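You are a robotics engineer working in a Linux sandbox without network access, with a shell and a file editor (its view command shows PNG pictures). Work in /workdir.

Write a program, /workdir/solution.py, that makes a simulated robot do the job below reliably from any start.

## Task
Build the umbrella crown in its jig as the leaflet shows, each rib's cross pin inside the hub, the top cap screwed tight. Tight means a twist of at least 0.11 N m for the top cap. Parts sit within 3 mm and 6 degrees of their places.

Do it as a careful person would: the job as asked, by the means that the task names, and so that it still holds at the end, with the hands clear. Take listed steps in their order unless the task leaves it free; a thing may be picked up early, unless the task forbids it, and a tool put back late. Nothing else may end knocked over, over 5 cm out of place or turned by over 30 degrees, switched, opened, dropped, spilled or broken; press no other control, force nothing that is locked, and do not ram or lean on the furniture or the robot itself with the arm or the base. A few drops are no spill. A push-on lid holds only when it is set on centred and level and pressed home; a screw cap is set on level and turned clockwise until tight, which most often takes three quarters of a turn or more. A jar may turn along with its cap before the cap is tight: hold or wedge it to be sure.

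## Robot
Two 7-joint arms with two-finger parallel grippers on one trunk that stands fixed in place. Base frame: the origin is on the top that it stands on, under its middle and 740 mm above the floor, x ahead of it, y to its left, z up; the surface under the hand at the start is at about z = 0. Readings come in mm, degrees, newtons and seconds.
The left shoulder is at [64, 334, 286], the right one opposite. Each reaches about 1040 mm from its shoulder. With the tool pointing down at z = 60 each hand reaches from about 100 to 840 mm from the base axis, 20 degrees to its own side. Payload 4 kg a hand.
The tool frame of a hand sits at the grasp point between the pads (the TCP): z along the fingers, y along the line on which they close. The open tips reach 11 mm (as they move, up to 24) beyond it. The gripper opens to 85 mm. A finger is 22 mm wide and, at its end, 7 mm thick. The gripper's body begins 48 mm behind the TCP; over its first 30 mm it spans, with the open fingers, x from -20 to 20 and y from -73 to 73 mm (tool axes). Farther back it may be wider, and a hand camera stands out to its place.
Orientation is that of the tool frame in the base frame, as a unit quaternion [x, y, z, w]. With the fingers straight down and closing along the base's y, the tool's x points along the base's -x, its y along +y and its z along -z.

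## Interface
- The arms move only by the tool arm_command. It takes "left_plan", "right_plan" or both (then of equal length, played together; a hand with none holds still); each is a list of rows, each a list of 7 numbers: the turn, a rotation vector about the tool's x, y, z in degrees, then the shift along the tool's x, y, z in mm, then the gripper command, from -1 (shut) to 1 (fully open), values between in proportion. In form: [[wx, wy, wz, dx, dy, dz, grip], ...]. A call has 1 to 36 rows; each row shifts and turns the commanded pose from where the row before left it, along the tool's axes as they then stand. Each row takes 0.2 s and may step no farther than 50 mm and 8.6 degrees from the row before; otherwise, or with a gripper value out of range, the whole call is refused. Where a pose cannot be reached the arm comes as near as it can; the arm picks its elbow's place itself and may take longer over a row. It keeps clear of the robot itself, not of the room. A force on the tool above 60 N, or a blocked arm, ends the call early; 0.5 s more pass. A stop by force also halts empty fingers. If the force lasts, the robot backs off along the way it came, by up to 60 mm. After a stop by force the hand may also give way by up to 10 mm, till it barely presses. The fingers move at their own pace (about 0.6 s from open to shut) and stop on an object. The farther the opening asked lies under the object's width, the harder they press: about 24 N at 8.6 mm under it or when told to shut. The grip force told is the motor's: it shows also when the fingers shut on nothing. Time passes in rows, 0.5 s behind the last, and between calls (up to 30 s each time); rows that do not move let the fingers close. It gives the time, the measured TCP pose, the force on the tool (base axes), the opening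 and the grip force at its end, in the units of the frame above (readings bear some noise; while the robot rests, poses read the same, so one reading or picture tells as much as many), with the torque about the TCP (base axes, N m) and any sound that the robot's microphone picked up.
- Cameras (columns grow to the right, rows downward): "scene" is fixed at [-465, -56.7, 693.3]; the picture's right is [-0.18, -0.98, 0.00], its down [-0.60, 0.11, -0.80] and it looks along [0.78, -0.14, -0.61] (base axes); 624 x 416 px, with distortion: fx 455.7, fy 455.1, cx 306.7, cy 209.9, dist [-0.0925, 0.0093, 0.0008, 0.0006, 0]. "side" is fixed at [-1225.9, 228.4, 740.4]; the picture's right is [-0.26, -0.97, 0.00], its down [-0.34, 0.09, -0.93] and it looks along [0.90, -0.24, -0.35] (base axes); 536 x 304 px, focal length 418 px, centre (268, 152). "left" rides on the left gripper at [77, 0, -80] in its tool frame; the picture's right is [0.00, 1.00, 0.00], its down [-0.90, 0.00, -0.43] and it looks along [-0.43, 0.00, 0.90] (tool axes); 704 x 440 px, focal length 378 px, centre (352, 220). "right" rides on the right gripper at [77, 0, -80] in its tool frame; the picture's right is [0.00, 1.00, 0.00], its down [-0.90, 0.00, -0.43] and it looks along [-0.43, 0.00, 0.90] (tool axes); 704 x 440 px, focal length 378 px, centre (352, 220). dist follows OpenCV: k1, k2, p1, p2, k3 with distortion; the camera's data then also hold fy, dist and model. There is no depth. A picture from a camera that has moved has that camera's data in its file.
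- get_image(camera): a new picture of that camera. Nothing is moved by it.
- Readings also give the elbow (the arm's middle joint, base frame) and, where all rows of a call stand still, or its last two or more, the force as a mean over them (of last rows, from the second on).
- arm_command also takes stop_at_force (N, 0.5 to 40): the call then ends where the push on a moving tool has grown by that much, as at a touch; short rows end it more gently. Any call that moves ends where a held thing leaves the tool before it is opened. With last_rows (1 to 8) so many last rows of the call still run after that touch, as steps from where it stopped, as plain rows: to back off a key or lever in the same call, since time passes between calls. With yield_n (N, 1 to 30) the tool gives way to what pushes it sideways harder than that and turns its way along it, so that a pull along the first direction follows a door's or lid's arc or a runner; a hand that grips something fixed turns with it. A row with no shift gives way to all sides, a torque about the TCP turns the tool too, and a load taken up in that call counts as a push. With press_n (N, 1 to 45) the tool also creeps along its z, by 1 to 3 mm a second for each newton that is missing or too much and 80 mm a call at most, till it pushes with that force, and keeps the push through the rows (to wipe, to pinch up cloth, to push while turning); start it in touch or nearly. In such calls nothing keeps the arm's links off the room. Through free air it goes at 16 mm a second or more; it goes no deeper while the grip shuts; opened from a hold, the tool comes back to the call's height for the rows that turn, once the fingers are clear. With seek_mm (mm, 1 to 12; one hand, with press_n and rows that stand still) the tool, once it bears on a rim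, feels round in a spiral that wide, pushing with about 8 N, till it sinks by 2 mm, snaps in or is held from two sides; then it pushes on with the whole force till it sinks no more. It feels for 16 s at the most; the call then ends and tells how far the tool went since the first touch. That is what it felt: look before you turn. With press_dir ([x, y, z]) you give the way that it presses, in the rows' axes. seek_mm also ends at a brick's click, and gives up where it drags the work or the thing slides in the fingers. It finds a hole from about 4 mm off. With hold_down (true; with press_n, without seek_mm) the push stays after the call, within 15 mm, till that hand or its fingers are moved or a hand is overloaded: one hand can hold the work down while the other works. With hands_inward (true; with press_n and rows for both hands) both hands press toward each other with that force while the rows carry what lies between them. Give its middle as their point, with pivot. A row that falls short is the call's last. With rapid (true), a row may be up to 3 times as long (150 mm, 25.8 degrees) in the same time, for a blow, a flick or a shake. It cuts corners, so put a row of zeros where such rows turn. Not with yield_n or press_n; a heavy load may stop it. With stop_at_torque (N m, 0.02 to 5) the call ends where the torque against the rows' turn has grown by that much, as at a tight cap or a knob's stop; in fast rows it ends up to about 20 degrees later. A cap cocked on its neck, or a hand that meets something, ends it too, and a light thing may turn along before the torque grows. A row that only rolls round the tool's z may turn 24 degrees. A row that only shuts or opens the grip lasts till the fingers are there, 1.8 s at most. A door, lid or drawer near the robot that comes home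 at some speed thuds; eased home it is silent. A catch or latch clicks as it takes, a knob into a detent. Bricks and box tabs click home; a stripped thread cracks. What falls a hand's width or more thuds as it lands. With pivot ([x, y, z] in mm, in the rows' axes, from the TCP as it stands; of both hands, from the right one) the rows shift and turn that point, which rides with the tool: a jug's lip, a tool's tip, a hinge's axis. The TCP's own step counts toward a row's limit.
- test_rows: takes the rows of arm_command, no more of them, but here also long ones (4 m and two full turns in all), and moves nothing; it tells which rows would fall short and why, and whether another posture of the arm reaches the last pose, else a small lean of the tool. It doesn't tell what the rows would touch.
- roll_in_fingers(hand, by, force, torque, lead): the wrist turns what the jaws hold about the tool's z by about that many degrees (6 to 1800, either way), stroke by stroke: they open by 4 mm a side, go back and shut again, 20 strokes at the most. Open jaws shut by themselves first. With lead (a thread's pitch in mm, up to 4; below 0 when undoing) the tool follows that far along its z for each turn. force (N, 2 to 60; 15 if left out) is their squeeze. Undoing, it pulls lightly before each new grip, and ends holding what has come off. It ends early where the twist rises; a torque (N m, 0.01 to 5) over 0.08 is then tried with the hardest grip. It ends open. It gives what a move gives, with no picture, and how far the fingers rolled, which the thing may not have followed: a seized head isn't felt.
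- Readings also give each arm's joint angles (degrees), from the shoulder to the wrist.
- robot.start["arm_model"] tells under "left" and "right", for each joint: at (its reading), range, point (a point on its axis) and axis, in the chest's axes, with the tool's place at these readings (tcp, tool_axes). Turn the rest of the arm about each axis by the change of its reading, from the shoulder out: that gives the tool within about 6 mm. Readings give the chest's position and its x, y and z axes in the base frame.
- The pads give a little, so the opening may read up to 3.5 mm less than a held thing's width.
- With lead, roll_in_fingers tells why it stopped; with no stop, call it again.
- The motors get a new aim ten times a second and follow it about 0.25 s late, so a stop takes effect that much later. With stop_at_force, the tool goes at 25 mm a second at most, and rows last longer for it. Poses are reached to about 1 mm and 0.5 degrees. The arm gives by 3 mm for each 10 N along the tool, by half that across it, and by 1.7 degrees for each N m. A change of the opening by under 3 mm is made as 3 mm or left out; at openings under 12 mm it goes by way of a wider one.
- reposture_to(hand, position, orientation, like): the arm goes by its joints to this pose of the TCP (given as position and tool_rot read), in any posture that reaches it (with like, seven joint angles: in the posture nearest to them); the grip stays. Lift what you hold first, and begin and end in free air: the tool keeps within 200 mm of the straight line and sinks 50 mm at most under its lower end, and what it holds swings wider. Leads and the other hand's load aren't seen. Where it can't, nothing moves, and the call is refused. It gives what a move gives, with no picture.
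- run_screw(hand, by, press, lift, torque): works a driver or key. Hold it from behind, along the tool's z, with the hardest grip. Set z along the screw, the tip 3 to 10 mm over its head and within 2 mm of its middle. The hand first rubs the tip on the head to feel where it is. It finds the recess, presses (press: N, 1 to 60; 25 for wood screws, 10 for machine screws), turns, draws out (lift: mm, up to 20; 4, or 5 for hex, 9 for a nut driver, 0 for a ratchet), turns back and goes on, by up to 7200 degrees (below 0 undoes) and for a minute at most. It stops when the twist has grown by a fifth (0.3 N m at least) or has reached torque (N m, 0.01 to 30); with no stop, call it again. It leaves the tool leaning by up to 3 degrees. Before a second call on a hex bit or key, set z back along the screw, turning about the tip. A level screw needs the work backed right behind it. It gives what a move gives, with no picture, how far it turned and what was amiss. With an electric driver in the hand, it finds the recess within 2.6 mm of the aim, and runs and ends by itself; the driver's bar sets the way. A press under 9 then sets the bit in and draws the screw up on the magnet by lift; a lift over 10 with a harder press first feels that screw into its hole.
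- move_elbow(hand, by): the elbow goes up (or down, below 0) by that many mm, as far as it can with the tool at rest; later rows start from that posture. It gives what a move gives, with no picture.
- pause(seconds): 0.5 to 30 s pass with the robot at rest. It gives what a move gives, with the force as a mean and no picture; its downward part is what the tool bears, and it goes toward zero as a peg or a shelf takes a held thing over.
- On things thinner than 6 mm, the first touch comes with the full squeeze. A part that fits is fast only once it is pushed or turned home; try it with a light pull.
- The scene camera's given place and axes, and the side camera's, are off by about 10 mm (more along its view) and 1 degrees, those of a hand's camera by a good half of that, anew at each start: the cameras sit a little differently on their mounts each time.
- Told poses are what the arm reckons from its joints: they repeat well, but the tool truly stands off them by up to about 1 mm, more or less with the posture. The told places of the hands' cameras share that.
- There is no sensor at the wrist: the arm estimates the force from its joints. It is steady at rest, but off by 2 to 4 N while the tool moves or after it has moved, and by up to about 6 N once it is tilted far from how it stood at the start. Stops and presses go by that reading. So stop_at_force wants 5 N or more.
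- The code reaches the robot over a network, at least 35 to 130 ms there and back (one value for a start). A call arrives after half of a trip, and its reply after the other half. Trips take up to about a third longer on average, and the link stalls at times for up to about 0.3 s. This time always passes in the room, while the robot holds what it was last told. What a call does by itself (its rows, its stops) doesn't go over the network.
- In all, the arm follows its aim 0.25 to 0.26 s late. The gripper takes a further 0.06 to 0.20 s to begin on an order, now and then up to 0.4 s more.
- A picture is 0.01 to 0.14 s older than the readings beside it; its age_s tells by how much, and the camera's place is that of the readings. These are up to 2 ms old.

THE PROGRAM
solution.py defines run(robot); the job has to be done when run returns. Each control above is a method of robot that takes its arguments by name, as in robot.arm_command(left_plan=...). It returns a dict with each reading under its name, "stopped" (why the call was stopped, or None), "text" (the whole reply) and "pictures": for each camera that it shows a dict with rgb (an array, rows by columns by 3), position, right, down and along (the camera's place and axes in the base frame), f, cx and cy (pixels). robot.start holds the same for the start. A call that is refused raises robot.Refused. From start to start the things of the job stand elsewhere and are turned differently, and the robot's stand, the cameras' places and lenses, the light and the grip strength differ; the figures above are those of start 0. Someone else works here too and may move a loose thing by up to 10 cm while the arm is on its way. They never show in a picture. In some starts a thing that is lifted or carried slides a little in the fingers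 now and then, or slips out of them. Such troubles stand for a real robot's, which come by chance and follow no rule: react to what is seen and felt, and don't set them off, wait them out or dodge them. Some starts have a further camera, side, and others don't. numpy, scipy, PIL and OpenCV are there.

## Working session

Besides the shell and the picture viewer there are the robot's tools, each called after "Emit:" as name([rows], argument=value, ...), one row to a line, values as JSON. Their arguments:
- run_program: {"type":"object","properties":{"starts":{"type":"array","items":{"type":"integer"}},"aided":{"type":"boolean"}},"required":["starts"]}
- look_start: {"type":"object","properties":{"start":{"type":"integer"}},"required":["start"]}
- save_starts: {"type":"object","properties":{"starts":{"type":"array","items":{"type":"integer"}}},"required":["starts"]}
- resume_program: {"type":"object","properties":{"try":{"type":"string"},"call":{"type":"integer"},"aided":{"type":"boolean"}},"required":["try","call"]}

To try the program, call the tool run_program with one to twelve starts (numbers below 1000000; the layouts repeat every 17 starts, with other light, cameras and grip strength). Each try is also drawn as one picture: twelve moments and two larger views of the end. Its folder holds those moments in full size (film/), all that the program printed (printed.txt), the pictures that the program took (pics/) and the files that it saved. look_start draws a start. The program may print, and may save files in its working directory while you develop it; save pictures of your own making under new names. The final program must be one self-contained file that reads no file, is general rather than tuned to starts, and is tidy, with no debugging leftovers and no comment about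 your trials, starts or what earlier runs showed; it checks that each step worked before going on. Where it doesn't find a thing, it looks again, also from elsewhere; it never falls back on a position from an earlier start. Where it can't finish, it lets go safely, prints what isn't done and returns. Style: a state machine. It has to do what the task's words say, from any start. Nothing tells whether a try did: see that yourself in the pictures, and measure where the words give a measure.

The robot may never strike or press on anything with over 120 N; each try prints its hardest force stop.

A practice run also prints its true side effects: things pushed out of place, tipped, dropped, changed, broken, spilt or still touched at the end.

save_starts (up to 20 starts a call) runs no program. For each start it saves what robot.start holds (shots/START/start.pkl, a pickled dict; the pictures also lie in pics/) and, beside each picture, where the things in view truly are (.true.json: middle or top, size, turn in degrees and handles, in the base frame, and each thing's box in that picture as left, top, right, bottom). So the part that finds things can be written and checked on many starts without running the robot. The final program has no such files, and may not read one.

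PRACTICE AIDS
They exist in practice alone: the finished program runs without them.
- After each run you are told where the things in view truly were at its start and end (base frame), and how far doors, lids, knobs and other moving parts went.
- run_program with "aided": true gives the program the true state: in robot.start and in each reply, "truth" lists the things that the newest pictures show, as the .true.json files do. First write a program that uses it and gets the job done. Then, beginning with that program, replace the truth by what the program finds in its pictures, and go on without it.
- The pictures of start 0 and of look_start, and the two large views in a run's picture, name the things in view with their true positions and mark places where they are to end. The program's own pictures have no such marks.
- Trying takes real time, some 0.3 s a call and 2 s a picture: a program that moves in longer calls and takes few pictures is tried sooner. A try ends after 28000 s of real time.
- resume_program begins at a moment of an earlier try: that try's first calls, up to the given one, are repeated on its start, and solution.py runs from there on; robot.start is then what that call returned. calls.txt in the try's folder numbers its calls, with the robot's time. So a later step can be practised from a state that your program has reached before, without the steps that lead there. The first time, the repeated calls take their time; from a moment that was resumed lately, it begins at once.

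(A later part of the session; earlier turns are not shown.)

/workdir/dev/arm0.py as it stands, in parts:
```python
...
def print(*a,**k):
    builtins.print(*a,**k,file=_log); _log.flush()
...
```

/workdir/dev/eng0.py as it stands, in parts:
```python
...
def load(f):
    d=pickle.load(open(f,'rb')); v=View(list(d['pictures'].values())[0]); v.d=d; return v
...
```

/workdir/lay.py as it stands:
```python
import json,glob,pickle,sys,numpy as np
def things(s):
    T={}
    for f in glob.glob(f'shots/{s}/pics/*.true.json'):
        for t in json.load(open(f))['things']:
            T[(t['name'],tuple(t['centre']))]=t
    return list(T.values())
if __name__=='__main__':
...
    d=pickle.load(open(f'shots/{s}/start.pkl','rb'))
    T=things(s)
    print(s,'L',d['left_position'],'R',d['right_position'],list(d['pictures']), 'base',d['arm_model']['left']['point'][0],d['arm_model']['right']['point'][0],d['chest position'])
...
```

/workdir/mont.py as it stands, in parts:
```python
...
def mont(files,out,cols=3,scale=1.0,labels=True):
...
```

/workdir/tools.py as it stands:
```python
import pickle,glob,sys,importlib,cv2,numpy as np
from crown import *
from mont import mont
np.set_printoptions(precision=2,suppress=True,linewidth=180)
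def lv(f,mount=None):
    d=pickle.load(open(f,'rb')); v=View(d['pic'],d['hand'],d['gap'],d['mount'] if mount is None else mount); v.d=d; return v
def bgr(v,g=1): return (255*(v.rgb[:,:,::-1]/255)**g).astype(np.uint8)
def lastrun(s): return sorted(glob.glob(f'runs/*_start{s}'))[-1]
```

```bash
cd /workdir && ls && cat src/a_head.py src/b_view.py
```

```text
an1.py
build.py
cam.py
crown.py
dev
fitjig.py
lay.py
meas.py
mont.py
ortho.py
pics
runs
shots
solution.py
src
start0
tools.py
v
"""Builds the umbrella crown in its jig with either hand, guided by the hand cameras.

Order of the leaflet: shaft, runner, spring, hub, six ribs, lock plate, washer, top cap.
Lengths are in mm, angles in degrees, poses in the base frame unless said otherwise.
"""
from collections import namedtuple
from itertools import product

import cv2
import numpy as np
from scipy.ndimage import gaussian_filter1d, maximum_filter
from scipy.spatial.transform import Rotation

# ---------------------------------------------------------------- geometry

UP = np.array([0.0, 0.0, 1.0])


def vec(*values):
    return np.array(values, float)


def norm(v):
    return np.linalg.norm(v, axis=-1)


def unit(v):
    return v / (norm(v)[..., None] + 1e-12)


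def turn(vector):
    """Matrix of a rotation vector."""
    return cv2.Rodrigues(np.radians(np.asarray(vector, float)))[0]


def turn_z(angle):
    return turn([0, 0, angle])


def turn_of(matrix):
    """Rotation vector of a matrix."""
    return np.degrees(Rotation.from_matrix(matrix).as_rotvec())


def bearing(v):
    return float(np.degrees(np.arctan2(v[1], v[0])))


def wrap(angle, period=360):
    return (angle + period / 2) % period - period / 2


def heading(angle):
    return vec(np.cos(np.radians(angle)), np.sin(np.radians(angle)), 0)


class Pose:
    """A rigid placement: position p and axes R."""

    def __init__(self, p=(0, 0, 0), R=None):
        self.p = np.array(p, float)
        self.R = np.eye(3) if R is None else np.array(R, float)

    def __matmul__(self, other):
        return Pose(self.apply(other.p), self.R @ other.R)

    def apply(self, points):
        return np.asarray(points, float) @ self.R.T + self.p

    def local(self, points):
        return (np.asarray(points, float) - self.p) @ self.R

    def inverse(self):
        return Pose(-self.R.T @ self.p, self.R.T)

    def shifted(self, shift):
        return Pose(self.p + shift, self.R)

    def at_height(self, z):
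        return Pose([self.p[0], self.p[1], z], self.R)

    @property
    def yaw(self):
        return bearing(self.R[:, 0])

    @property
    def tilt(self):
        return float(np.degrees(np.arccos(min(1.0, abs(self.R[2, 2])))))


def upright(p, yaw=0.0):
    return Pose(p, turn_z(yaw))


def tool_down(yaw, lean=0.0):
    """Axes of a tool that points down, its camera looking toward yaw, leaning that way."""
    return turn_z(yaw) @ turn([0, -lean, 0]) @ np.diag([-1.0, 1.0, -1.0])


# ---------------------------------------------------------------- pictures and edge fitting

CAMERA = Pose([77, 0, -79.6], [[0, -0.9026, -0.4305], [1, 0, 0], [0, -0.4305, 0.9026]])


def tip_reach(gap):
    """How far the finger tips stand beyond the TCP at an opening."""
    return float(np.interp(gap, [0, 9, 26, 40, 55, 70, 85], [24.3, 24.4, 24.0, 22.7, 20.2, 16.4, 11]))


def behind_box(points, eye, low, high):
    """Which points an axis-aligned box hides from the eye."""
    way = eye - points
    way = np.where(np.abs(way) < 1e-9, 1e-9, way)
    a, b = (np.asarray(low) - points) / way, (np.asarray(high) - points) / way
    enter, leave = np.minimum(a, b).max(-1), np.maximum(a, b).min(-1)
    return (leave > np.maximum(enter, 0)) & (enter < 1)


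def behind_drum(points, eye, radius, bottom, top):
    """Which points a cylinder on the z axis hides from the eye."""
    way = eye - points
    rise = np.where(np.abs(way[:, 2]) < 1e-9, 1e-9, way[:, 2])
    a, b = (bottom - points[:, 2]) / rise, (top - points[:, 2]) / rise
    first, last = np.maximum(np.minimum(a, b), 0), np.minimum(np.maximum(a, b), 1)
    nearest = -(points[:, :2] * way[:, :2]).sum(1) / (norm(way[:, :2]) ** 2 + 1e-9)
    t = np.clip(nearest, first, np.maximum(first, last))
    return (last > first) & (norm(points[:, :2] + t[:, None] * way[:, :2]) < radius)


class View:
    """One picture of a hand camera, with the places of the camera and of the fingers."""

    def __init__(self, picture, hand, gap, mount):
        self.hand, self.gap = hand, gap
        self.rgb = picture["rgb"].astype(np.float32)
        self.focal, self.centre = picture["f"], vec(picture["cx"], picture["cy"])
        u, _, vt = np.linalg.svd(np.stack([picture[k] for k in ("right", "down", "along")], 1))
        self.told = Pose(picture["position"], u @ vt)
        self.tool = self.told @ CAMERA.inverse()
        self.slopes = None
        self.set_mount(mount)

    def set_mount(self, mount):
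        """Corrects the told camera pose by how the camera truly sits on its mount."""
        self.camera = self.told @ Pose(mount[:3], turn(mount[3:]))

    def project(self, points):
        q = self.camera.local(points)
        return self.centre + self.focal * q[..., :2] / np.maximum(q[..., 2:], 1.0)

    def on_level(self, pixels, z):
        """The points at height z that these pixels show."""
        d = (np.asarray(pixels, float) - self.centre) / self.focal
        rays = np.concatenate([d, np.ones_like(d[..., :1])], -1) @ self.camera.R.T
        return self.camera.p + rays * (z - self.camera.p[2]) / np.minimum(rays[..., 2:], -1e-3)

    def sees(self, points, border=5):
        """Which points lie in the picture and not behind a finger."""
        size = vec(*self.rgb.shape[1::-1])
        pixels = self.project(points)
        seen = ((pixels > border) & (pixels < size - 1 - border)).all(-1)
        local, eye = self.tool.local(points), self.tool.local(self.camera.p)
        tip, inner = tip_reach(self.gap), self.gap / 2
        for side in (vec(1, 1, 1), vec(1, -1, 1)):
            for low, high in (([-12, inner + 0.3, tip - 40], [12, inner + 9, tip + 1]),
                              ([-9, inner + 8, tip - 40], [9, inner + 16, tip - 3]),
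                              ([-21, inner - 2, -70], [21, inner + 50, tip - 36])):
                seen &= ~behind_box(local * side, eye * side, low, high)
        return seen

    def sample(self, pixels, image=None):
        image = self.rgb if image is None else image
        flat = np.asarray(pixels, np.float32).reshape(-1, 2)
        grid = np.pad(flat, ((0, -len(flat) % 1024), (0, 0))).reshape(-1, 1024, 2)
        out = cv2.remap(image, grid, None, cv2.INTER_LINEAR, borderMode=cv2.BORDER_REPLICATE)
        return out.reshape(grid.shape[0] * 1024, -1)[:len(flat)].reshape(*np.shape(pixels)[:-1], -1)

    def normals(self, points, tangents):
        """Pixels of edge points, and the edges' normals there (to the inside of an outline)."""
        pixels = self.project(points)
        along = unit(self.project(points + 0.1 * tangents) - pixels)
        return pixels, np.stack([along[:, 1], -along[:, 0]], 1)

    def gradients(self, pixels):
        """Colour change per pixel along columns and rows."""
        if self.slopes is None:
            soft = cv2.GaussianBlur(self.rgb, (0, 0), 1.0)
            self.slopes = [cv2.Sobel(soft, cv2.CV_32F, i, 1 - i, scale=1 / 8) for i in (1, 0)]
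        return [self.sample(pixels, slope) for slope in self.slopes]

    def find_edges(self, points, tangents, inks, reach):
        """The strongest edge across each model edge point, within reach pixels."""
        pixels, across = self.normals(points, tangents)
        along = np.stack([-across[:, 1], across[:, 0]], 1)
        steps = np.arange(-reach - 3, reach + 3.01, 0.5)
        grid = (pixels[:, None, None] + steps[:, None, None] * across[:, None, None]
                + np.arange(-2.0, 3.0)[:, None] * along[:, None, None])
        slope = 2 * gaussian_filter1d(self.sample(grid).mean(2), 1.5, axis=1, order=1)
        power = contrast(slope, inks[:, None])
        peak = np.zeros(power.shape, bool)
        peak[:, 6:-6] = (power[:, 6:-6] >= power[:, 5:-7]) & (power[:, 6:-6] >= power[:, 7:-5])
        merit = np.where(peak, np.maximum(power, 0) * np.exp(-0.5 * (steps / reach) ** 2), -1)
        k, i = merit[:, 6:-6].argmax(1) + 6, np.arange(len(points))
        a, b, c = power[i, k - 1], power[i, k], power[i, k + 1]
        offset = steps[k] + np.clip(0.25 * (a - c) / np.minimum(a - 2 * b + c, -1e-6), -0.5, 0.5)
        weight = np.where(peak[i, k], np.clip((b - 2) / 5, 0, 1), 0)
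        return pixels + offset[:, None] * across, across, weight


def contrast(slope, inks):
    """Edge strength: along the expected colour step where one is given, else of any kind."""
    return np.where(inks.any(-1), (slope * inks).sum(-1), norm(slope))


Fit = namedtuple("Fit", "pose support count")


def visible_edges(view, shape, pose, screen=None):
    """The edge points of a shape that a view can show: places, tangents and colour steps."""
    points, tangents, inks = shape.outline(pose.local(view.camera.p))
    world = pose.apply(points)
    seen = view.sees(world)
    if screen is not None:
        seen &= ~screen(world, view.camera.p)
    return points[seen], tangents[seen], inks[seen]


def scan(view, shape, pose, shifts, screen=None):
    """How well the shape's edges match the picture at each shift of its pose (0 to 1)."""
    points, tangents, inks = visible_edges(view, shape, pose, screen)
    if len(points) < 8:
        return np.zeros(len(shifts))
    keep = np.linspace(0, len(points) - 1, min(len(points), 120)).astype(int)
    points, inks = pose.apply(points[keep]), inks[keep]
    across = view.normals(points, tangents[keep] @ pose.R.T)[1]
    du, dv = view.gradients(view.project(points + shifts[:, None]))
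    nu, nv = across[:, :1], across[:, 1:]
    normal, lateral = contrast(du * nu + dv * nv, inks), norm(dv * nu - du * nv)
    return (np.maximum(normal - lateral, 0) / (np.abs(normal) + lateral + 5)).mean(1)


def solve(residuals, start, spread, weight, scale):
    """Robust least squares; spread tells how far each unknown may be from zero."""
    x, free = start.copy(), np.flatnonzero(spread)
    for _ in range(3):
        r = residuals(x)
        slope = np.stack([(residuals(x + 0.01 * np.eye(len(x))[i]) - r) / 0.01 for i in free], 1)
        w = weight / (1 + (r / scale) ** 2) / (2 * scale) ** 2
        prior = 1 / spread[free] ** 2
        x[free] -= np.linalg.solve(slope.T @ (slope * w[:, None]) + np.diag(prior),
                                   slope.T @ (w * r) + prior * x[free])
    return x


def fit(views, shape, start, spread, axes=None, screen=None, reaches=(4, 2.5, 1.5, 1.5)):
    """Refines a pose on the edges; spread is its freedom (3 shifts, 3 turns) along the axes."""
    axes = np.eye(3) if axes is None else axes

    def placed(x):
        return Pose(start.p + axes @ x[:3], turn(axes @ x[3:]) @ start.R)

    def residuals(x):
        pose = placed(x)
        return np.concatenate([((view.project(pose.apply(points)) - found) * across).sum(1)
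                               for view, points, found, across, _ in matches])

    x = np.zeros(6)
    for reach in reaches:
        pose, matches = placed(x), []
        for view in views:
            points, tangents, inks = visible_edges(view, shape, pose, screen)
            if len(points):
                matches.append((view, points, *view.find_edges(
                    pose.apply(points), tangents @ pose.R.T, inks, reach)))
        if sum(len(m[1]) for m in matches) < 8:
            return Fit(start, 0.0, 0)
        weight = np.concatenate([m[4] for m in matches])
        x = solve(residuals, x, np.array(spread, float), weight, max(0.35, reach / 4))
    return Fit(placed(x), float((weight * (np.abs(residuals(x)) < 0.8)).mean()), len(weight))


def grid(*spans, axes=None):
    """Shifts on a lattice; each span is (half width, step) along one axis."""
    lines = [np.arange(-round(h / s), round(h / s) + 1) * s if h else [0.0] for h, s in spans]
    shifts = np.stack(np.meshgrid(*lines, indexing="ij"), -1).reshape(-1, 3)
    return shifts if axes is None else shifts @ axes.T


def best_match(view, shape, poses, shifts, screen=None):
    """The best of all shifts of all poses."""
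    scores = np.array([scan(view, shape, pose, shifts, screen) for pose in poses])
    i, k = np.unravel_index(scores.argmax(), scores.shape)
    return poses[i].shifted(shifts[k])
```

```bash
cd /workdir && cat src/d_arm.py dev/wrap.py dev/t_survey.py dev/tools.py dev/mont.py dev/lay.py build.py
```

```text
# ---------------------------------------------------------------- one arm


class Trouble(Exception):
    """A step did not go as it should."""


def floats(values):
    return [float(v) for v in values]


class Arm:
    """Commands, readings and kinematics of one arm."""

    WRIST = 309.0

    def __init__(self, robot, hand):
        self.robot, self.hand, self.reply = robot, hand, robot.start
        model = robot.start["arm_model"][hand]
        chest = Pose(robot.start["chest position"], np.array(robot.start["chest axes"]).T)
        self.zero, self.limits = np.array(model["at"]), np.array(model["range"])
        self.pivots = chest.apply(model["point"])
        self.axes = unit(np.array(model["axis"]) @ chest.R.T)
        self.flange = chest @ Pose(model["tcp"], np.array(model["tool_axes"]).T)
        self.shoulder = vec(*self.pivots[0, :2], self.pivots[1, 2])
        self.aim, self.grip = self.pose, 1.0
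        self.mount, self.calibrated, self.parked = np.zeros(6), False, False

    def read(self, name):
        return np.array(self.reply[f"{self.hand}_{name}"], float)

    @property
    def pose(self):
        return Pose(self.read("position"), Rotation.from_quat(self.read("tool_rot")).as_matrix())

    @property
    def joints(self):
        return self.read("joint angles")

    @property
    def gap(self):
        return float(self.read("finger_gap"))

    def forward(self, joints):
        """The tool's pose and the joints' places and axes at these joint angles."""
        link, places, axes = Pose(), [], []
        for pivot, axis, angle in zip(self.pivots, self.axes, joints - self.zero):
            places.append(link.apply(pivot))
            axes.append(link.R @ axis)
            R = turn(axis * angle)
            link = link @ Pose(pivot - R @ pivot, R)
        return link @ self.flange, np.array(places), np.array(axes)

    def base_angle(self, point):
        return np.sign(self.axes[0, 2]) * bearing(point - self.shoulder)

    def spans(self, pose, margin=10):
        """Whether the wrist's distance from the shoulder allows this pose."""
        return 243 + margin < norm(pose.p - self.WRIST * pose.R[:, 2] - self.shoulder) < 733 - margin

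    def inverse(self, pose, swing=0.0, seed=None):
        """Joint angles for a pose with the third joint at swing, or None."""
        if seed is None:
            q = vec(self.base_angle(pose.p - self.WRIST * pose.R[:, 2]) + swing / 2,
                    30, swing, 100, 0, 50, 0)
            tool, _, axes = self.forward(q)
            q[6] = turn_of(pose.R @ tool.R.T) @ axes[6]
        else:
            q = seed.copy()
        for _ in range(25):
            tool, places, axes = self.forward(q)
            error = np.r_[pose.p - tool.p, 300 * np.radians(turn_of(pose.R @ tool.R.T))]
            if np.abs(error).max() < 0.2:
                return wrap(q)
            slope = np.vstack([np.cross(axes, tool.p - places).T, 300 * axes.T])
            slope[:, 2] = 0
            step = np.degrees(slope.T @ np.linalg.solve(slope @ slope.T + 25 * np.eye(6), error))
            q += step * min(1, 25 / np.abs(step).max())
        return None

    def within_limits(self, q):
        margin = vec(5, 3, 5, 1, 5, 3, 12)
        return (q is not None and (q > self.limits[:, 0] + margin).all()
                and (q < self.limits[:, 1] - margin).all())

    def note(self, reply, aim):
        """Keeps a reply; after a stop the commanded pose is where the tool is."""
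        self.reply = reply
        self.aim = self.pose if reply["stopped"] else aim
        return reply["stopped"]

    def rows(self, poses, step, start=None):
        """Rows that lead in straight lines through the poses."""
        rows, last = [], start or self.aim
        for pose in poses:
            spin, shift = turn_of(last.R.T @ pose.R), pose.p - last.p
            n = int(max(1, np.ceil(norm(shift) / step), np.ceil(norm(spin) / 8)))
            rows += [floats([*spin / n, *(last.R @ turn(spin * i / n)).T @ shift / n, self.grip])
                     for i in range(n)]
            last = pose
        return rows

    def move(self, *poses, step=35, rest=0, **options):
        """Goes straight through the poses; returns why it stopped early, or None."""
        rows = self.rows(poses, step) + [[0, 0, 0, 0, 0, 0, self.grip]] * rest
        for i in range(0, len(rows), 36):
            reply = self.robot.arm_command(**{f"{self.hand}_plan": rows[i:i + 36]}, **options)
            if reply["stopped"]:
                break
        return self.note(reply, poses[-1] if poses else self.aim)

    def set_gap(self, gap):
        self.grip = float(np.clip(gap / 42.5 - 1, -1, 1))
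        return self.move(rest=2)

    def wait(self, seconds=0.5):
        self.reply = self.robot.pause(seconds=seconds)

    def falls_short(self, *poses):
        """Whether the robot itself finds the way through these poses out of reach."""
        rows = self.rows(poses, 45)[:36]
        return "fall short" in self.robot.test_rows(**{f"{self.hand}_plan": rows})["text"]

    def swing_to(self, pose, joints):
        """Goes by the joints to a pose; returns why it did not arrive, or None."""
        try:
            reply = self.robot.reposture_to(
                hand=self.hand, position=floats(pose.p), like=floats(joints),
                orientation=floats(Rotation.from_matrix(pose.R).as_quat()))
        except self.robot.Refused:
            return "refused"
        self.parked = False
        return self.note(reply, pose)

    def look(self):
        picture = self.robot.get_image(camera=self.hand)["pictures"][self.hand]
        return View(picture, self.hand, self.gap, self.mount)




# ---- development wrapper
import builtins, pickle, os
np.set_printoptions(precision=2, suppress=True, linewidth=200)
_log = open("log.txt", "w")
def log(*a):
    builtins.print(*a, file=_log); _log.flush()
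_n = [0]
_look = Arm.look
def _saving_look(self):
    v = _look(self)
    pickle.dump(dict(pic=dict(rgb=v.rgb.astype(np.uint8), f=v.focal, cx=v.centre[0], cy=v.centre[1], position=v.told.p, right=v.told.R[:, 0], down=v.told.R[:, 1], along=v.told.R[:, 2]),
                     hand=self.hand, gap=self.gap, mount=self.mount, tool=(self.pose.p, self.pose.R), tag=globals().get("TAG", "")), open(f"v{_n[0]:03d}.pkl", "wb"))
    log(f"   [v{_n[0]:03d}] {self.hand} {v.tool.p}"); _n[0] += 1
    return v
Arm.look = _saving_look
_note = Arm.note
def _noting(self, reply, aim):
    s = _note(self, reply, aim)
    extra = [l for l in reply["text"].split("\n") if not l.startswith(("left", "right", "chest", "time", "stopped", "truth"))]
    log(f"   . {self.hand[0]} t{reply.get('time')} aim {aim.p} y{wrap(aim.yaw+180):.0f} t{aim.tilt:.0f} err {self.pose.p - aim.p} F{self.read('ft_force')} g{self.gap} q{self.joints.round().astype(int)}", (s or "")[:110], " | ".join(extra)[:300])
    return s
Arm.note = _noting
def rough_jig(views):
    xs,ys=np.meshgrid(np.arange(-100,800,5.),np.arange(-800,800,5.),indexing='ij')
    P=np.stack([xs,ys,0*xs+10],-1); num=0;den=0
    for v in views:
        c=v.sample(v.project(P))+3; seen=v.sees(P)&(v.camera.local(P)[...,2]>50)
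        num=num+seen*(np.log(c[...,2]/c[...,0])>0.3); den=den+seen
    b=(num/np.maximum(den,1)).astype(np.float32)
    r=np.hypot(*np.mgrid[-28:29,-28:29])*5; k=np.where(r<112,1.,np.where(r<140,-1.,0)).astype(np.float32)
    s=cv2.filter2D(b,-1,k); i=np.unravel_index(s.argmax(),s.shape); return P[i]*[1,1,0]
def park(a,toward):
    q=vec(a.base_angle(toward),-5,0,25,0,115,0); r=a.swing_to(a.forward(q)[0],q); log('park',r)
def go(a,pose):
    for sw in (0,15,-15,30,-30):
        q=a.inverse(pose,sw)
        if a.within_limits(q): break
    r=a.swing_to(pose,q); log('go',r,q.round())
def run(robot):
    L,R=Arm(robot,'left'),Arm(robot,'right'); views=[]
    for a in (L,R): a.move(a.aim.at_height(400))
    home={a:a.aim.p for a in (L,R)}
    for a in (R,L):
        az=bearing(home[a]-a.shoulder)
        for d in ((135,45,-45,-135) if a.joints[6]>0 else (-135,-45,45,135)):
            go(a,Pose(home[a],tool_down(az+180+d))); views.append(a.look())
        if a is R: park(R,home[R])
    J=rough_jig(views); log('JIG',J)
    for a in (L,R):
        az=bearing(J-a.shoulder)
        go(a,Pose(J+[0,0,380],tool_down(az+180-90)))
        a.move(a.aim.at_height(180),rest=2); a.look()
        go(a,Pose(J+[0,0,180],tool_down(az+180+90))); a.wait(); a.look()
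        for s in (-1,1):
            a.move(Pose(J+[0,0,180]+s*45*a.aim.R[:,1]+20*a.aim.R[:,0],a.aim.R),rest=2); a.look()
        a.move(a.aim.at_height(330)); park(a,J)
import sys,glob
text=''.join(open(f).read() for f in sorted(glob.glob('src/*.py'))).rstrip()+'\n'
open('crown.py','w').write(text)
for f in sys.argv[1:]: text+=open(f).read()
open('solution.py','w').write(text)
compile(text,'solution.py','exec')cat: dev/tools.py: No such file or directory
cat: dev/mont.py: No such file or directory
cat: dev/lay.py: No such file or directory
```

```bash
cd /workdir && cat tools.py mont.py lay.py fitjig.py; ls dev v runs | head -120; python3 -c "
import lay
for s in range(17):
    t=lay.things(s)
    print(s, {k:(v if not hasattr(v,'round') else v.round()) for k,v in t.items()} if isinstance(t,dict) else t)
" | cut -c1-900 | head -5
```

```text
import pickle,glob,sys,importlib,cv2,numpy as np
from crown import *
from mont import mont
np.set_printoptions(precision=2,suppress=True,linewidth=180)
def lv(f,mount=None):
    d=pickle.load(open(f,'rb')); v=View(d['pic'],d['hand'],d['gap'],d['mount'] if mount is None else mount); v.d=d; return v
def bgr(v,g=1): return (255*(v.rgb[:,:,::-1]/255)**g).astype(np.uint8)
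def lastrun(s): return sorted(glob.glob(f'runs/*_start{s}'))[-1]
import cv2, numpy as np, sys
def mont(files,out,cols=3,scale=1.0,labels=True):
    ims=[]
    for f in files:
        im=cv2.imread(f) if isinstance(f,str) else f
        im=cv2.resize(im,None,fx=scale,fy=scale,interpolation=cv2.INTER_CUBIC if scale>1 else cv2.INTER_AREA)
        if labels and isinstance(f,str): cv2.putText(im,f[-34:],(3,12),0,0.4,(0,255,255),1)
        ims.append(im)
    h=max(i.shape[0] for i in ims); w=max(i.shape[1] for i in ims)
    rows=(len(ims)+cols-1)//cols
    M=np.zeros((rows*h,cols*w,3),np.uint8)
    for k,i in enumerate(ims):
        M[k//cols*h:k//cols*h+i.shape[0],k%cols*w:k%cols*w+i.shape[1]]=i
    cv2.imwrite(out,M)
if __name__=='__main__':
    mont(sys.argv[4:],sys.argv[1],int(sys.argv[2]),float(sys.argv[3]))
import json,glob,pickle,sys,numpy as np
def things(s):
    T={}
    for f in glob.glob(f'shots/{s}/pics/*.true.json'):
        for t in json.load(open(f))['things']:
            T[(t['name'],tuple(t['centre']))]=t
    return list(T.values())
if __name__=='__main__':
  for s in range(9,17):
    d=pickle.load(open(f'shots/{s}/start.pkl','rb'))
    T=things(s)
    print(s,'L',d['left_position'],'R',d['right_position'],list(d['pictures']), 'base',d['arm_model']['left']['point'][0],d['arm_model']['right']['point'][0],d['chest position'])
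    print('   ','; '.join(f"{t['name'].split()[-1]} {t['centre'][0]:.0f},{t['centre'][1]:.0f},{t['centre'][2]:.0f}/{t.get('yaw',999):.0f}" for t in sorted(T,key=lambda t:t['name']) if t['name']!='umbrella rib'))
    print('    ribs',[ (t['centre'][0],t['centre'][1],t.get('yaw',999)) for t in T if t['name']=='umbrella rib'][:2], {(t['name'].split()[-1],tuple(t['size'])) for t in T if s in(1,2)})
import sys,glob; sys.path.insert(0,'dev')
from eng0 import *
np.set_printoptions(precision=2,suppress=True,linewidth=170)
def model(q,C):
    x,y,yaw,R,zd,rs,zs,r0,r1,w,zt=q
    out=[circle((x,y),R,zd,120),circle((x,y),rs,zs,40)]
    for k in range(6):
        M=rz(yaw+60*k); cs=[M@np.array([a,b,0])+[x,y,0] for a,b in[(r0,-w),(r1,-w),(r1,w),(r0,w)]]
        mid=np.mean(cs,0)[:2]-C[:2]
        ang=[np.arctan2(mid[0]*(c[1]-C[1])-mid[1]*(c[0]-C[0]),mid@(c[:2]-C[:2])) for c in cs]
        for j in (np.argmin(ang),np.argmax(ang)): out.append(seg(cs[j]+[0,0,zd+4],cs[j]+[0,0,85],14))
        out.append(seg(cs[0]+[0,0,zd],cs[3]+[0,0,zd],4))
    return np.concatenate([o[0] for o in out]),np.concatenate([o[1] for o in out])
for hand in 'LR':
    V=[load(f) for f in sorted(glob.glob(f'runs/006_start6/{hand}*.pkl'))]
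    x=np.array([0,0,0,0,0,0,329,152,30,111,10,15,30,90,102,7,100.])
    for reach in (14,10,6,3,2,2):
        obs=[]
        for v in V:
            v.mount(x[:6]); P,T=model(x[6:],v.C); e,n,ok,b=edges(v,P,T,reach); ok&=~fingers(e)
            ok[:120]&=edges(v,P,T,reach,np.array([.7,0,-.7]))[3][:120]>4 if reach<0 else True
            obs.append((e,n,ok,v.C.copy()))
        def res(x,V=V,obs=obs):
            return np.concatenate([(((v.mount(x[:6]).project(model(x[6:],C)[0])-e)*n).sum(1))[ok] for v,(e,n,ok,C) in zip(V,obs)]+[[x[-1]-100]])
        r=least_squares(res,x,loss='cauchy',f_scale=max(0.4,reach/6),max_nfev=15); x=r.x
        print(hand,reach,x,np.median(abs(r.fun)).round(3))
    for v,o in zip(V,obs):
        e,n,ok,C=o; P=model(x[6:],C)[0]
        f=lambda d:(((v.mount(x[:6]+d).project(P)-e)*n).sum(1))[ok]
        r=least_squares(f,np.zeros(6),loss='cauchy',f_scale=0.4)
        S=np.array([x[6],x[7],30]); a=v.mount(x[:6]).onz(v.mount(x[:6]+r.x).project(S),30)-S
        print('  ',v.R0@r.x[:3],v.R0@r.x[3:],np.median(abs(f(np.zeros(6)))).round(2),np.median(abs(r.fun)).round(2),'socket seen off',a[:2])
    np.save(f'v/cal6{hand}.npy',x)
dev:
arm0.py
base0.py
eng0.py
t_survey.py
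wrap.py

runs:
002_start3
003_start3
004_start6
006_start6
007_start6
008_start6
009_start0
009_start10
010_start108
010_start126
010_start144
010_start164
010_start18
010_start182
010_start200
010_start218
010_start36
010_start54
010_start72
010_start90

v:
a.png
b.png
cal6L.npy
cal6L2.npy
cal6R.npy
cal6R2.npy
0 [{'name': 'umbrella shaft', 'centre': [264.0, 81.0, 65.0], 'size': [10.0, 9.0, 118.0], 'yaw': -23.0, 'tilt': 0, 'foot_top_z': [6.0, 124.0]}, {'name': 'black runner', 'centre': [6.0, -86.0, 16.0], 'size': [26.0, 26.0, 32.0], 'yaw': -57.0, 'tilt': 0, 'foot_top_z': [0.0, 32.0]}, {'name': 'buffer spring', 'centre': [51.0, -170.0, 10.0], 'size': [15.0, 15.0, 20.0], 'yaw': 46.0, 'tilt': 0, 'foot_top_z': [0.0, 20.0]}, {'name': 'slotted hub', 'centre': [198.0, -73.0, 10.0], 'size': [36.0, 36.0, 21.0], 'yaw': -38.0, 'tilt': 0, 'foot_top_z': [0.0, 21.0]}, {'name': 'brass lock plate', 'centre': [218.0, 195.0, 5.0], 'size': [34.0, 34.0, 9.0], 'yaw': 147.0, 'tilt': 0, 'foot_top_z': [0.0, 9.0]}, {'name': 'red washer', 'centre': [137.0, -112.0, 3.0], 'size': [22.0, 22.0, 6.0], 'yaw': -130.0, 'tilt': 0, 'foot_top_z': [0.0, 6.0]}, {'name': 'umbrella rib', 'centre': [340.0, -332.0, 15.0], 'size': [113.0
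1 [{'name': 'umbrella shaft', 'centre': [238.0, 249.0, 65.0], 'size': [10.0, 9.0, 118.0], 'yaw': -67.0, 'tilt': 0, 'foot_top_z': [6.0, 124.0]}, {'name': 'black runner', 'centre': [149.0, 498.0, 16.0], 'size': [26.0, 26.0, 32.0], 'yaw': -35.0, 'tilt': 0, 'foot_top_z': [0.0, 32.0]}, {'name': 'buffer spring', 'centre': [302.0, 296.0, 10.0], 'size': [15.0, 15.0, 20.0], 'yaw': 147.0, 'tilt': 0, 'foot_top_z': [0.0, 20.0]}, {'name': 'slotted hub', 'centre': [114.0, 7.0, 10.0], 'size': [36.0, 36.0, 21.0], 'yaw': -20.0, 'tilt': 0, 'foot_top_z': [0.0, 21.0]}, {'name': 'brass lock plate', 'centre': [138.0, 114.0, 5.0], 'size': [34.0, 34.0, 9.0], 'yaw': 10.0, 'tilt': 0, 'foot_top_z': [0.0, 9.0]}, {'name': 'red washer', 'centre': [383.0, 244.0, 3.0], 'size': [22.0, 22.0, 6.0], 'yaw': 36.0, 'tilt': 0, 'foot_top_z': [0.0, 6.0], 'box': [159, 25, 182, 48]}, {'name': 'umbrella rib', 'centre': [287.0, -65.
2 [{'name': 'umbrella shaft', 'centre': [172.0, 19.0, 65.0], 'size': [10.0, 9.0, 118.0], 'yaw': -48.0, 'tilt': 0, 'foot_top_z': [6.0, 124.0]}, {'name': 'black runner', 'centre': [255.0, 33.0, 16.0], 'size': [26.0, 26.0, 32.0], 'yaw': -57.0, 'tilt': 0, 'foot_top_z': [0.0, 32.0]}, {'name': 'buffer spring', 'centre': [167.0, 107.0, 10.0], 'size': [15.0, 15.0, 20.0], 'yaw': -110.0, 'tilt': 0, 'foot_top_z': [0.0, 20.0]}, {'name': 'slotted hub', 'centre': [190.0, -227.0, 10.0], 'size': [36.0, 36.0, 21.0], 'yaw': 43.0, 'tilt': 0, 'foot_top_z': [0.0, 21.0]}, {'name': 'brass lock plate', 'centre': [197.0, 206.0, 5.0], 'size': [34.0, 34.0, 9.0], 'yaw': 134.0, 'tilt': 0, 'foot_top_z': [0.0, 9.0]}, {'name': 'red washer', 'centre': [301.0, 135.0, 3.0], 'size': [22.0, 22.0, 6.0], 'yaw': 75.0, 'tilt': 0, 'foot_top_z': [0.0, 6.0]}, {'name': 'umbrella rib', 'centre': [409.0, -336.0, 15.0], 'size': [113.0
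3 [{'name': 'umbrella shaft', 'centre': [173.0, 291.0, 65.0], 'size': [10.0, 9.0, 118.0], 'yaw': -71.0, 'tilt': 0, 'foot_top_z': [6.0, 124.0]}, {'name': 'black runner', 'centre': [177.0, 487.0, 16.0], 'size': [26.0, 26.0, 32.0], 'yaw': -39.0, 'tilt': 0, 'foot_top_z': [0.0, 32.0]}, {'name': 'buffer spring', 'centre': [369.0, 201.0, 10.0], 'size': [15.0, 15.0, 20.0], 'yaw': 93.0, 'tilt': 0, 'foot_top_z': [0.0, 20.0], 'box': [327, 74, 341, 90]}, {'name': 'slotted hub', 'centre': [140.0, 45.0, 10.0], 'size': [36.0, 36.0, 21.0], 'yaw': 180.0, 'tilt': 0, 'foot_top_z': [0.0, 21.0]}, {'name': 'brass lock plate', 'centre': [266.0, 315.0, 5.0], 'size': [34.0, 34.0, 9.0], 'yaw': 125.0, 'tilt': 0, 'foot_top_z': [0.0, 9.0]}, {'name': 'red washer', 'centre': [374.0, 414.0, 3.0], 'size': [22.0, 22.0, 6.0], 'yaw': 37.0, 'tilt': 0, 'foot_top_z': [0.0, 6.0], 'box': [512, 73, 534, 94]}, {'name': 'umbrella 
4 [{'name': 'umbrella shaft', 'centre': [281.0, 287.0, 65.0], 'size': [10.0, 9.0, 118.0], 'yaw': -86.0, 'tilt': 0, 'foot_top_z': [6.0, 124.0]}, {'name': 'black runner', 'centre': [339.0, 516.0, 16.0], 'size': [26.0, 26.0, 32.0], 'yaw': -177.0, 'tilt': 0, 'foot_top_z': [0.0, 32.0], 'box': [385, 30, 411, 58]}, {'name': 'buffer spring', 'centre': [357.0, 300.0, 10.0], 'size': [15.0, 15.0, 20.0], 'yaw': 93.0, 'tilt': 0, 'foot_top_z': [0.0, 20.0], 'box': [187, 53, 207, 68]}, {'name': 'slotted hub', 'centre': [178.0, 180.0, 10.0], 'size': [36.0, 36.0, 21.0], 'yaw': 55.0, 'tilt': 0, 'foot_top_z': [0.0, 21.0]}, {'name': 'brass lock plate', 'centre': [415.0, 264.0, 5.0], 'size': [34.0, 34.0, 9.0], 'yaw': -26.0, 'tilt': 0, 'foot_top_z': [0.0, 9.0], 'box': [162, 98, 192, 128]}, {'name': 'red washer', 'centre': [143.0, 504.0, 3.0], 'size': [22.0, 22.0, 6.0], 'yaw': 95.0, 'tilt': 0, 'foot_top_z': [0.
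```

View /workdir/start0/pics/000_scene.png

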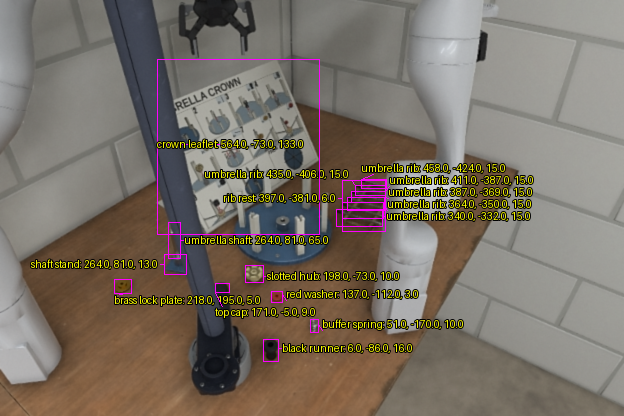

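```bash
cd /workdir && python3 -c "
import lay,pickle
for s in range(17):
    T=lay.things(s)
    d=pickle.load(open(f'shots/{s}/start.pkl','rb'))
    print(s,'; '.join(f\"{t['name'].split()[-1]} {t['centre'][0]:.0f},{t['centre'][1]:.0f}\"+(f\"/{t.get('yaw',999):.0f}\" if t['name'].split()[-1] in('leaflet','rest') else '') for t in sorted(T,key=lambda t:t['name'].split()[-1]) if t['name'] not in('umbrella rib','shaft stand') and t['centre'][1]<650), '| L',[round(x) for x in d['left_position']],'R',[round(x) for x in d['right_position']], 'side' in d['pictures'])
"; ls runs/004_start6 runs/008_start6 runs/006_start6 | tr '\n' ' '
```

```text
0 cap 171,-5; hub 198,-73; leaflet 564,-73/-49; plate 218,195; rest 397,-381/-38; runner 6,-86; shaft 264,81; spring 51,-170; washer 137,-112 | L [457, -51, 390] R [394, -519, 330] True
1 cap 390,404; hub 114,7; leaflet 549,91/-89; plate 138,114; rest 240,-123/-127; runner 149,498; shaft 238,249; spring 302,296; washer 383,244 | L [449, 440, 376] R [376, -16, 391] True
2 cap 61,-163; hub 190,-227; leaflet 602,-37/-44; plate 197,206; rest 439,-405/-64; runner 255,33; shaft 172,19; spring 167,107; washer 301,135 | L [456, -59, 396] R [407, -633, 336] True
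3 cap 368,32; hub 140,45; leaflet 522,239/-91; plate 266,315; rest 334,-106/-128; runner 177,487; shaft 173,291; spring 369,201; washer 374,414 | L [400, 226, 368] R [456, -62, 376] True
4 cap 289,395; hub 178,180; leaflet 567,28/-88; plate 415,264; rest 271,-180/-117; runner 339,516; shaft 281,287; spring 357,300; washer 143,504 | L [419, 467, 374] R [375, -30, 317] True
5 cap 118,147; hub 395,354; leaflet 504,94/-92; plate 175,392; runner 219,469; shaft 287,300; spring 343,228; washer 258,230 | L [447, 440, 335] R [459, -27, 366] True
6 cap 394,457; hub 418,524; leaflet 612,135/-85; plate 524,450; rest 194,-51/-105; runner 413,378; shaft 293,408; spring 354,339; washer 203,354 | L [462, 548, 328] R [376, 6, 350] True
7 cap 145,77; hub 487,338; leaflet 576,75/-89; plate 325,226; rest 220,-122/-105; runner 47,454; shaft 336,318; spring 445,203; washer 128,204 | L [446, 465, 326] R [376, -27, 386] True
8 cap 336,407; hub 181,53; leaflet 532,175/-90; plate 193,584; rest 279,-88/-80; runner 153,304; shaft 359,304; spring 136,195; washer 433,526 | L [430, 457, 288] R [376, 19, 326] True
9 cap 207,308; hub 196,170; leaflet 617,74/-86; plate 455,133; rest 311,-134/-60; runner 210,391; shaft 291,297; spring 373,455; washer 350,543 | L [512, 478, 325] R [376, 6, 332] True
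10 cap 350,386; hub 375,208; leaflet 550,117/-92; plate 177,332; rest 296,-138/-114; runner 421,508; shaft 266,317; spring 93,406; washer 511,382 | L [487, 487, 299] R [376, -18, 354] True
11 cap 370,472; hub 238,18; leaflet 520,128/-91; plate 347,251; rest 170,-131/-117; runner 180,267; shaft 284,324; spring 162,462; washer 112,202 | L [370, 507, 366] R [376, 16, 336] True
12 cap 324,423; hub 235,1; leaflet 604,133/-85; plate 438,238; rest 251,-156/-110; runner 293,235; shaft 359,249; spring 260,304; washer 88,87 | L [406, 361, 341] R [371, -57, 343] True
13 cap 408,276; hub 283,448; leaflet 577,96/-96; plate 175,170; rest 269,-142/-81; runner 407,218; shaft 302,253; spring 127,420; washer 258,342 | L [456, 412, 363] R [376, -11, 304] True
14 cap 276,341; hub 209,141; leaflet 626,255/-88; plate 141,535; rest 191,-74/-57; runner 451,215; shaft 421,341; spring 384,409; washer 321,293 | L [392, 428, 302] R [373, 44, 345] True
15 cap 542,421; hub 459,6; leaflet 617,74/-91; plate 218,529; rest 203,-44/-101; runner 325,398; shaft 297,319; spring 421,390; washer 268,392 | L [451, 520, 332] R [376, 5, 335] True
16 cap 197,482; hub 55,207; leaflet 605,158/-86; plate 337,323; rest 279,-89/-124; runner 380,422; shaft 303,396; spring 435,219; washer 233,423 | L [418, 467, 388] R [376, 3, 291] True
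runs/004_start6: calls.txt cap_obl.pkl cap_obl.png cap_top.pkl cap_top.png film film.png hub_obl.pkl hub_obl.png hub_top.pkl hub_top.png jig0.pkl jig0.png jig1.pkl jig1.png jig2.pkl jig2.png ov0.pkl ov0.png ov1.pkl ov1.png pics plate_obl.pkl plate_obl.png plate_top.pkl plate_top.png printed.txt rib0.pkl rib0.png rib1.pkl rib1.png rib2.pkl rib2.png runner_obl.pkl runner_obl.png runner_top.pkl runner_top.png shaft_obl.pkl shaft_obl.png shaft_side.pkl shaft_side.png shaft_top.pkl shaft_top.png solution.py spring_obl.pkl spring_obl.png spring_top.pkl spring_top.png  runs/006_start6: G11.pkl G12.pkl G13.pkl G14.pkl G15.pkl G16.pkl L00.pkl L01.pkl L02.pkl L03.pkl L04.pkl L05.pkl L06.pkl L07.pkl L08.pkl L09.pkl L10.pkl R00.pkl R01.pkl R02.pkl R03.pkl R04.pkl R05.pkl R06.pkl R07.pkl R08.pkl R09.pkl R10.pkl calls.txt film film.png log.txt pics printed.txt solution.py  runs/008_start6: calls.txt cap_g.pkl cap_h.pkl cap_s.pkl cap_u.pkl film film.png hand0.pkl hand1.pkl hub_g.pkl hub_h.pkl hub_s.pkl hub_u.pkl log.txt pics plate_g.pkl plate_h.pkl plate_s.pkl plate_u.pkl printed.txt runner_g.pkl runner_h.pkl runner_s.pkl runner_u.pkl solution.py 
```

```bash
cd /workdir && python3 -c "
from tools import *
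r='runs/010_start18'
mont([bgr(lv(f'{r}/v{i:03d}.pkl')) for i in (0,1,4,5,6,7,8,9,10)],'v/a.png',3,0.85)
"
```

```text
(no output)
```

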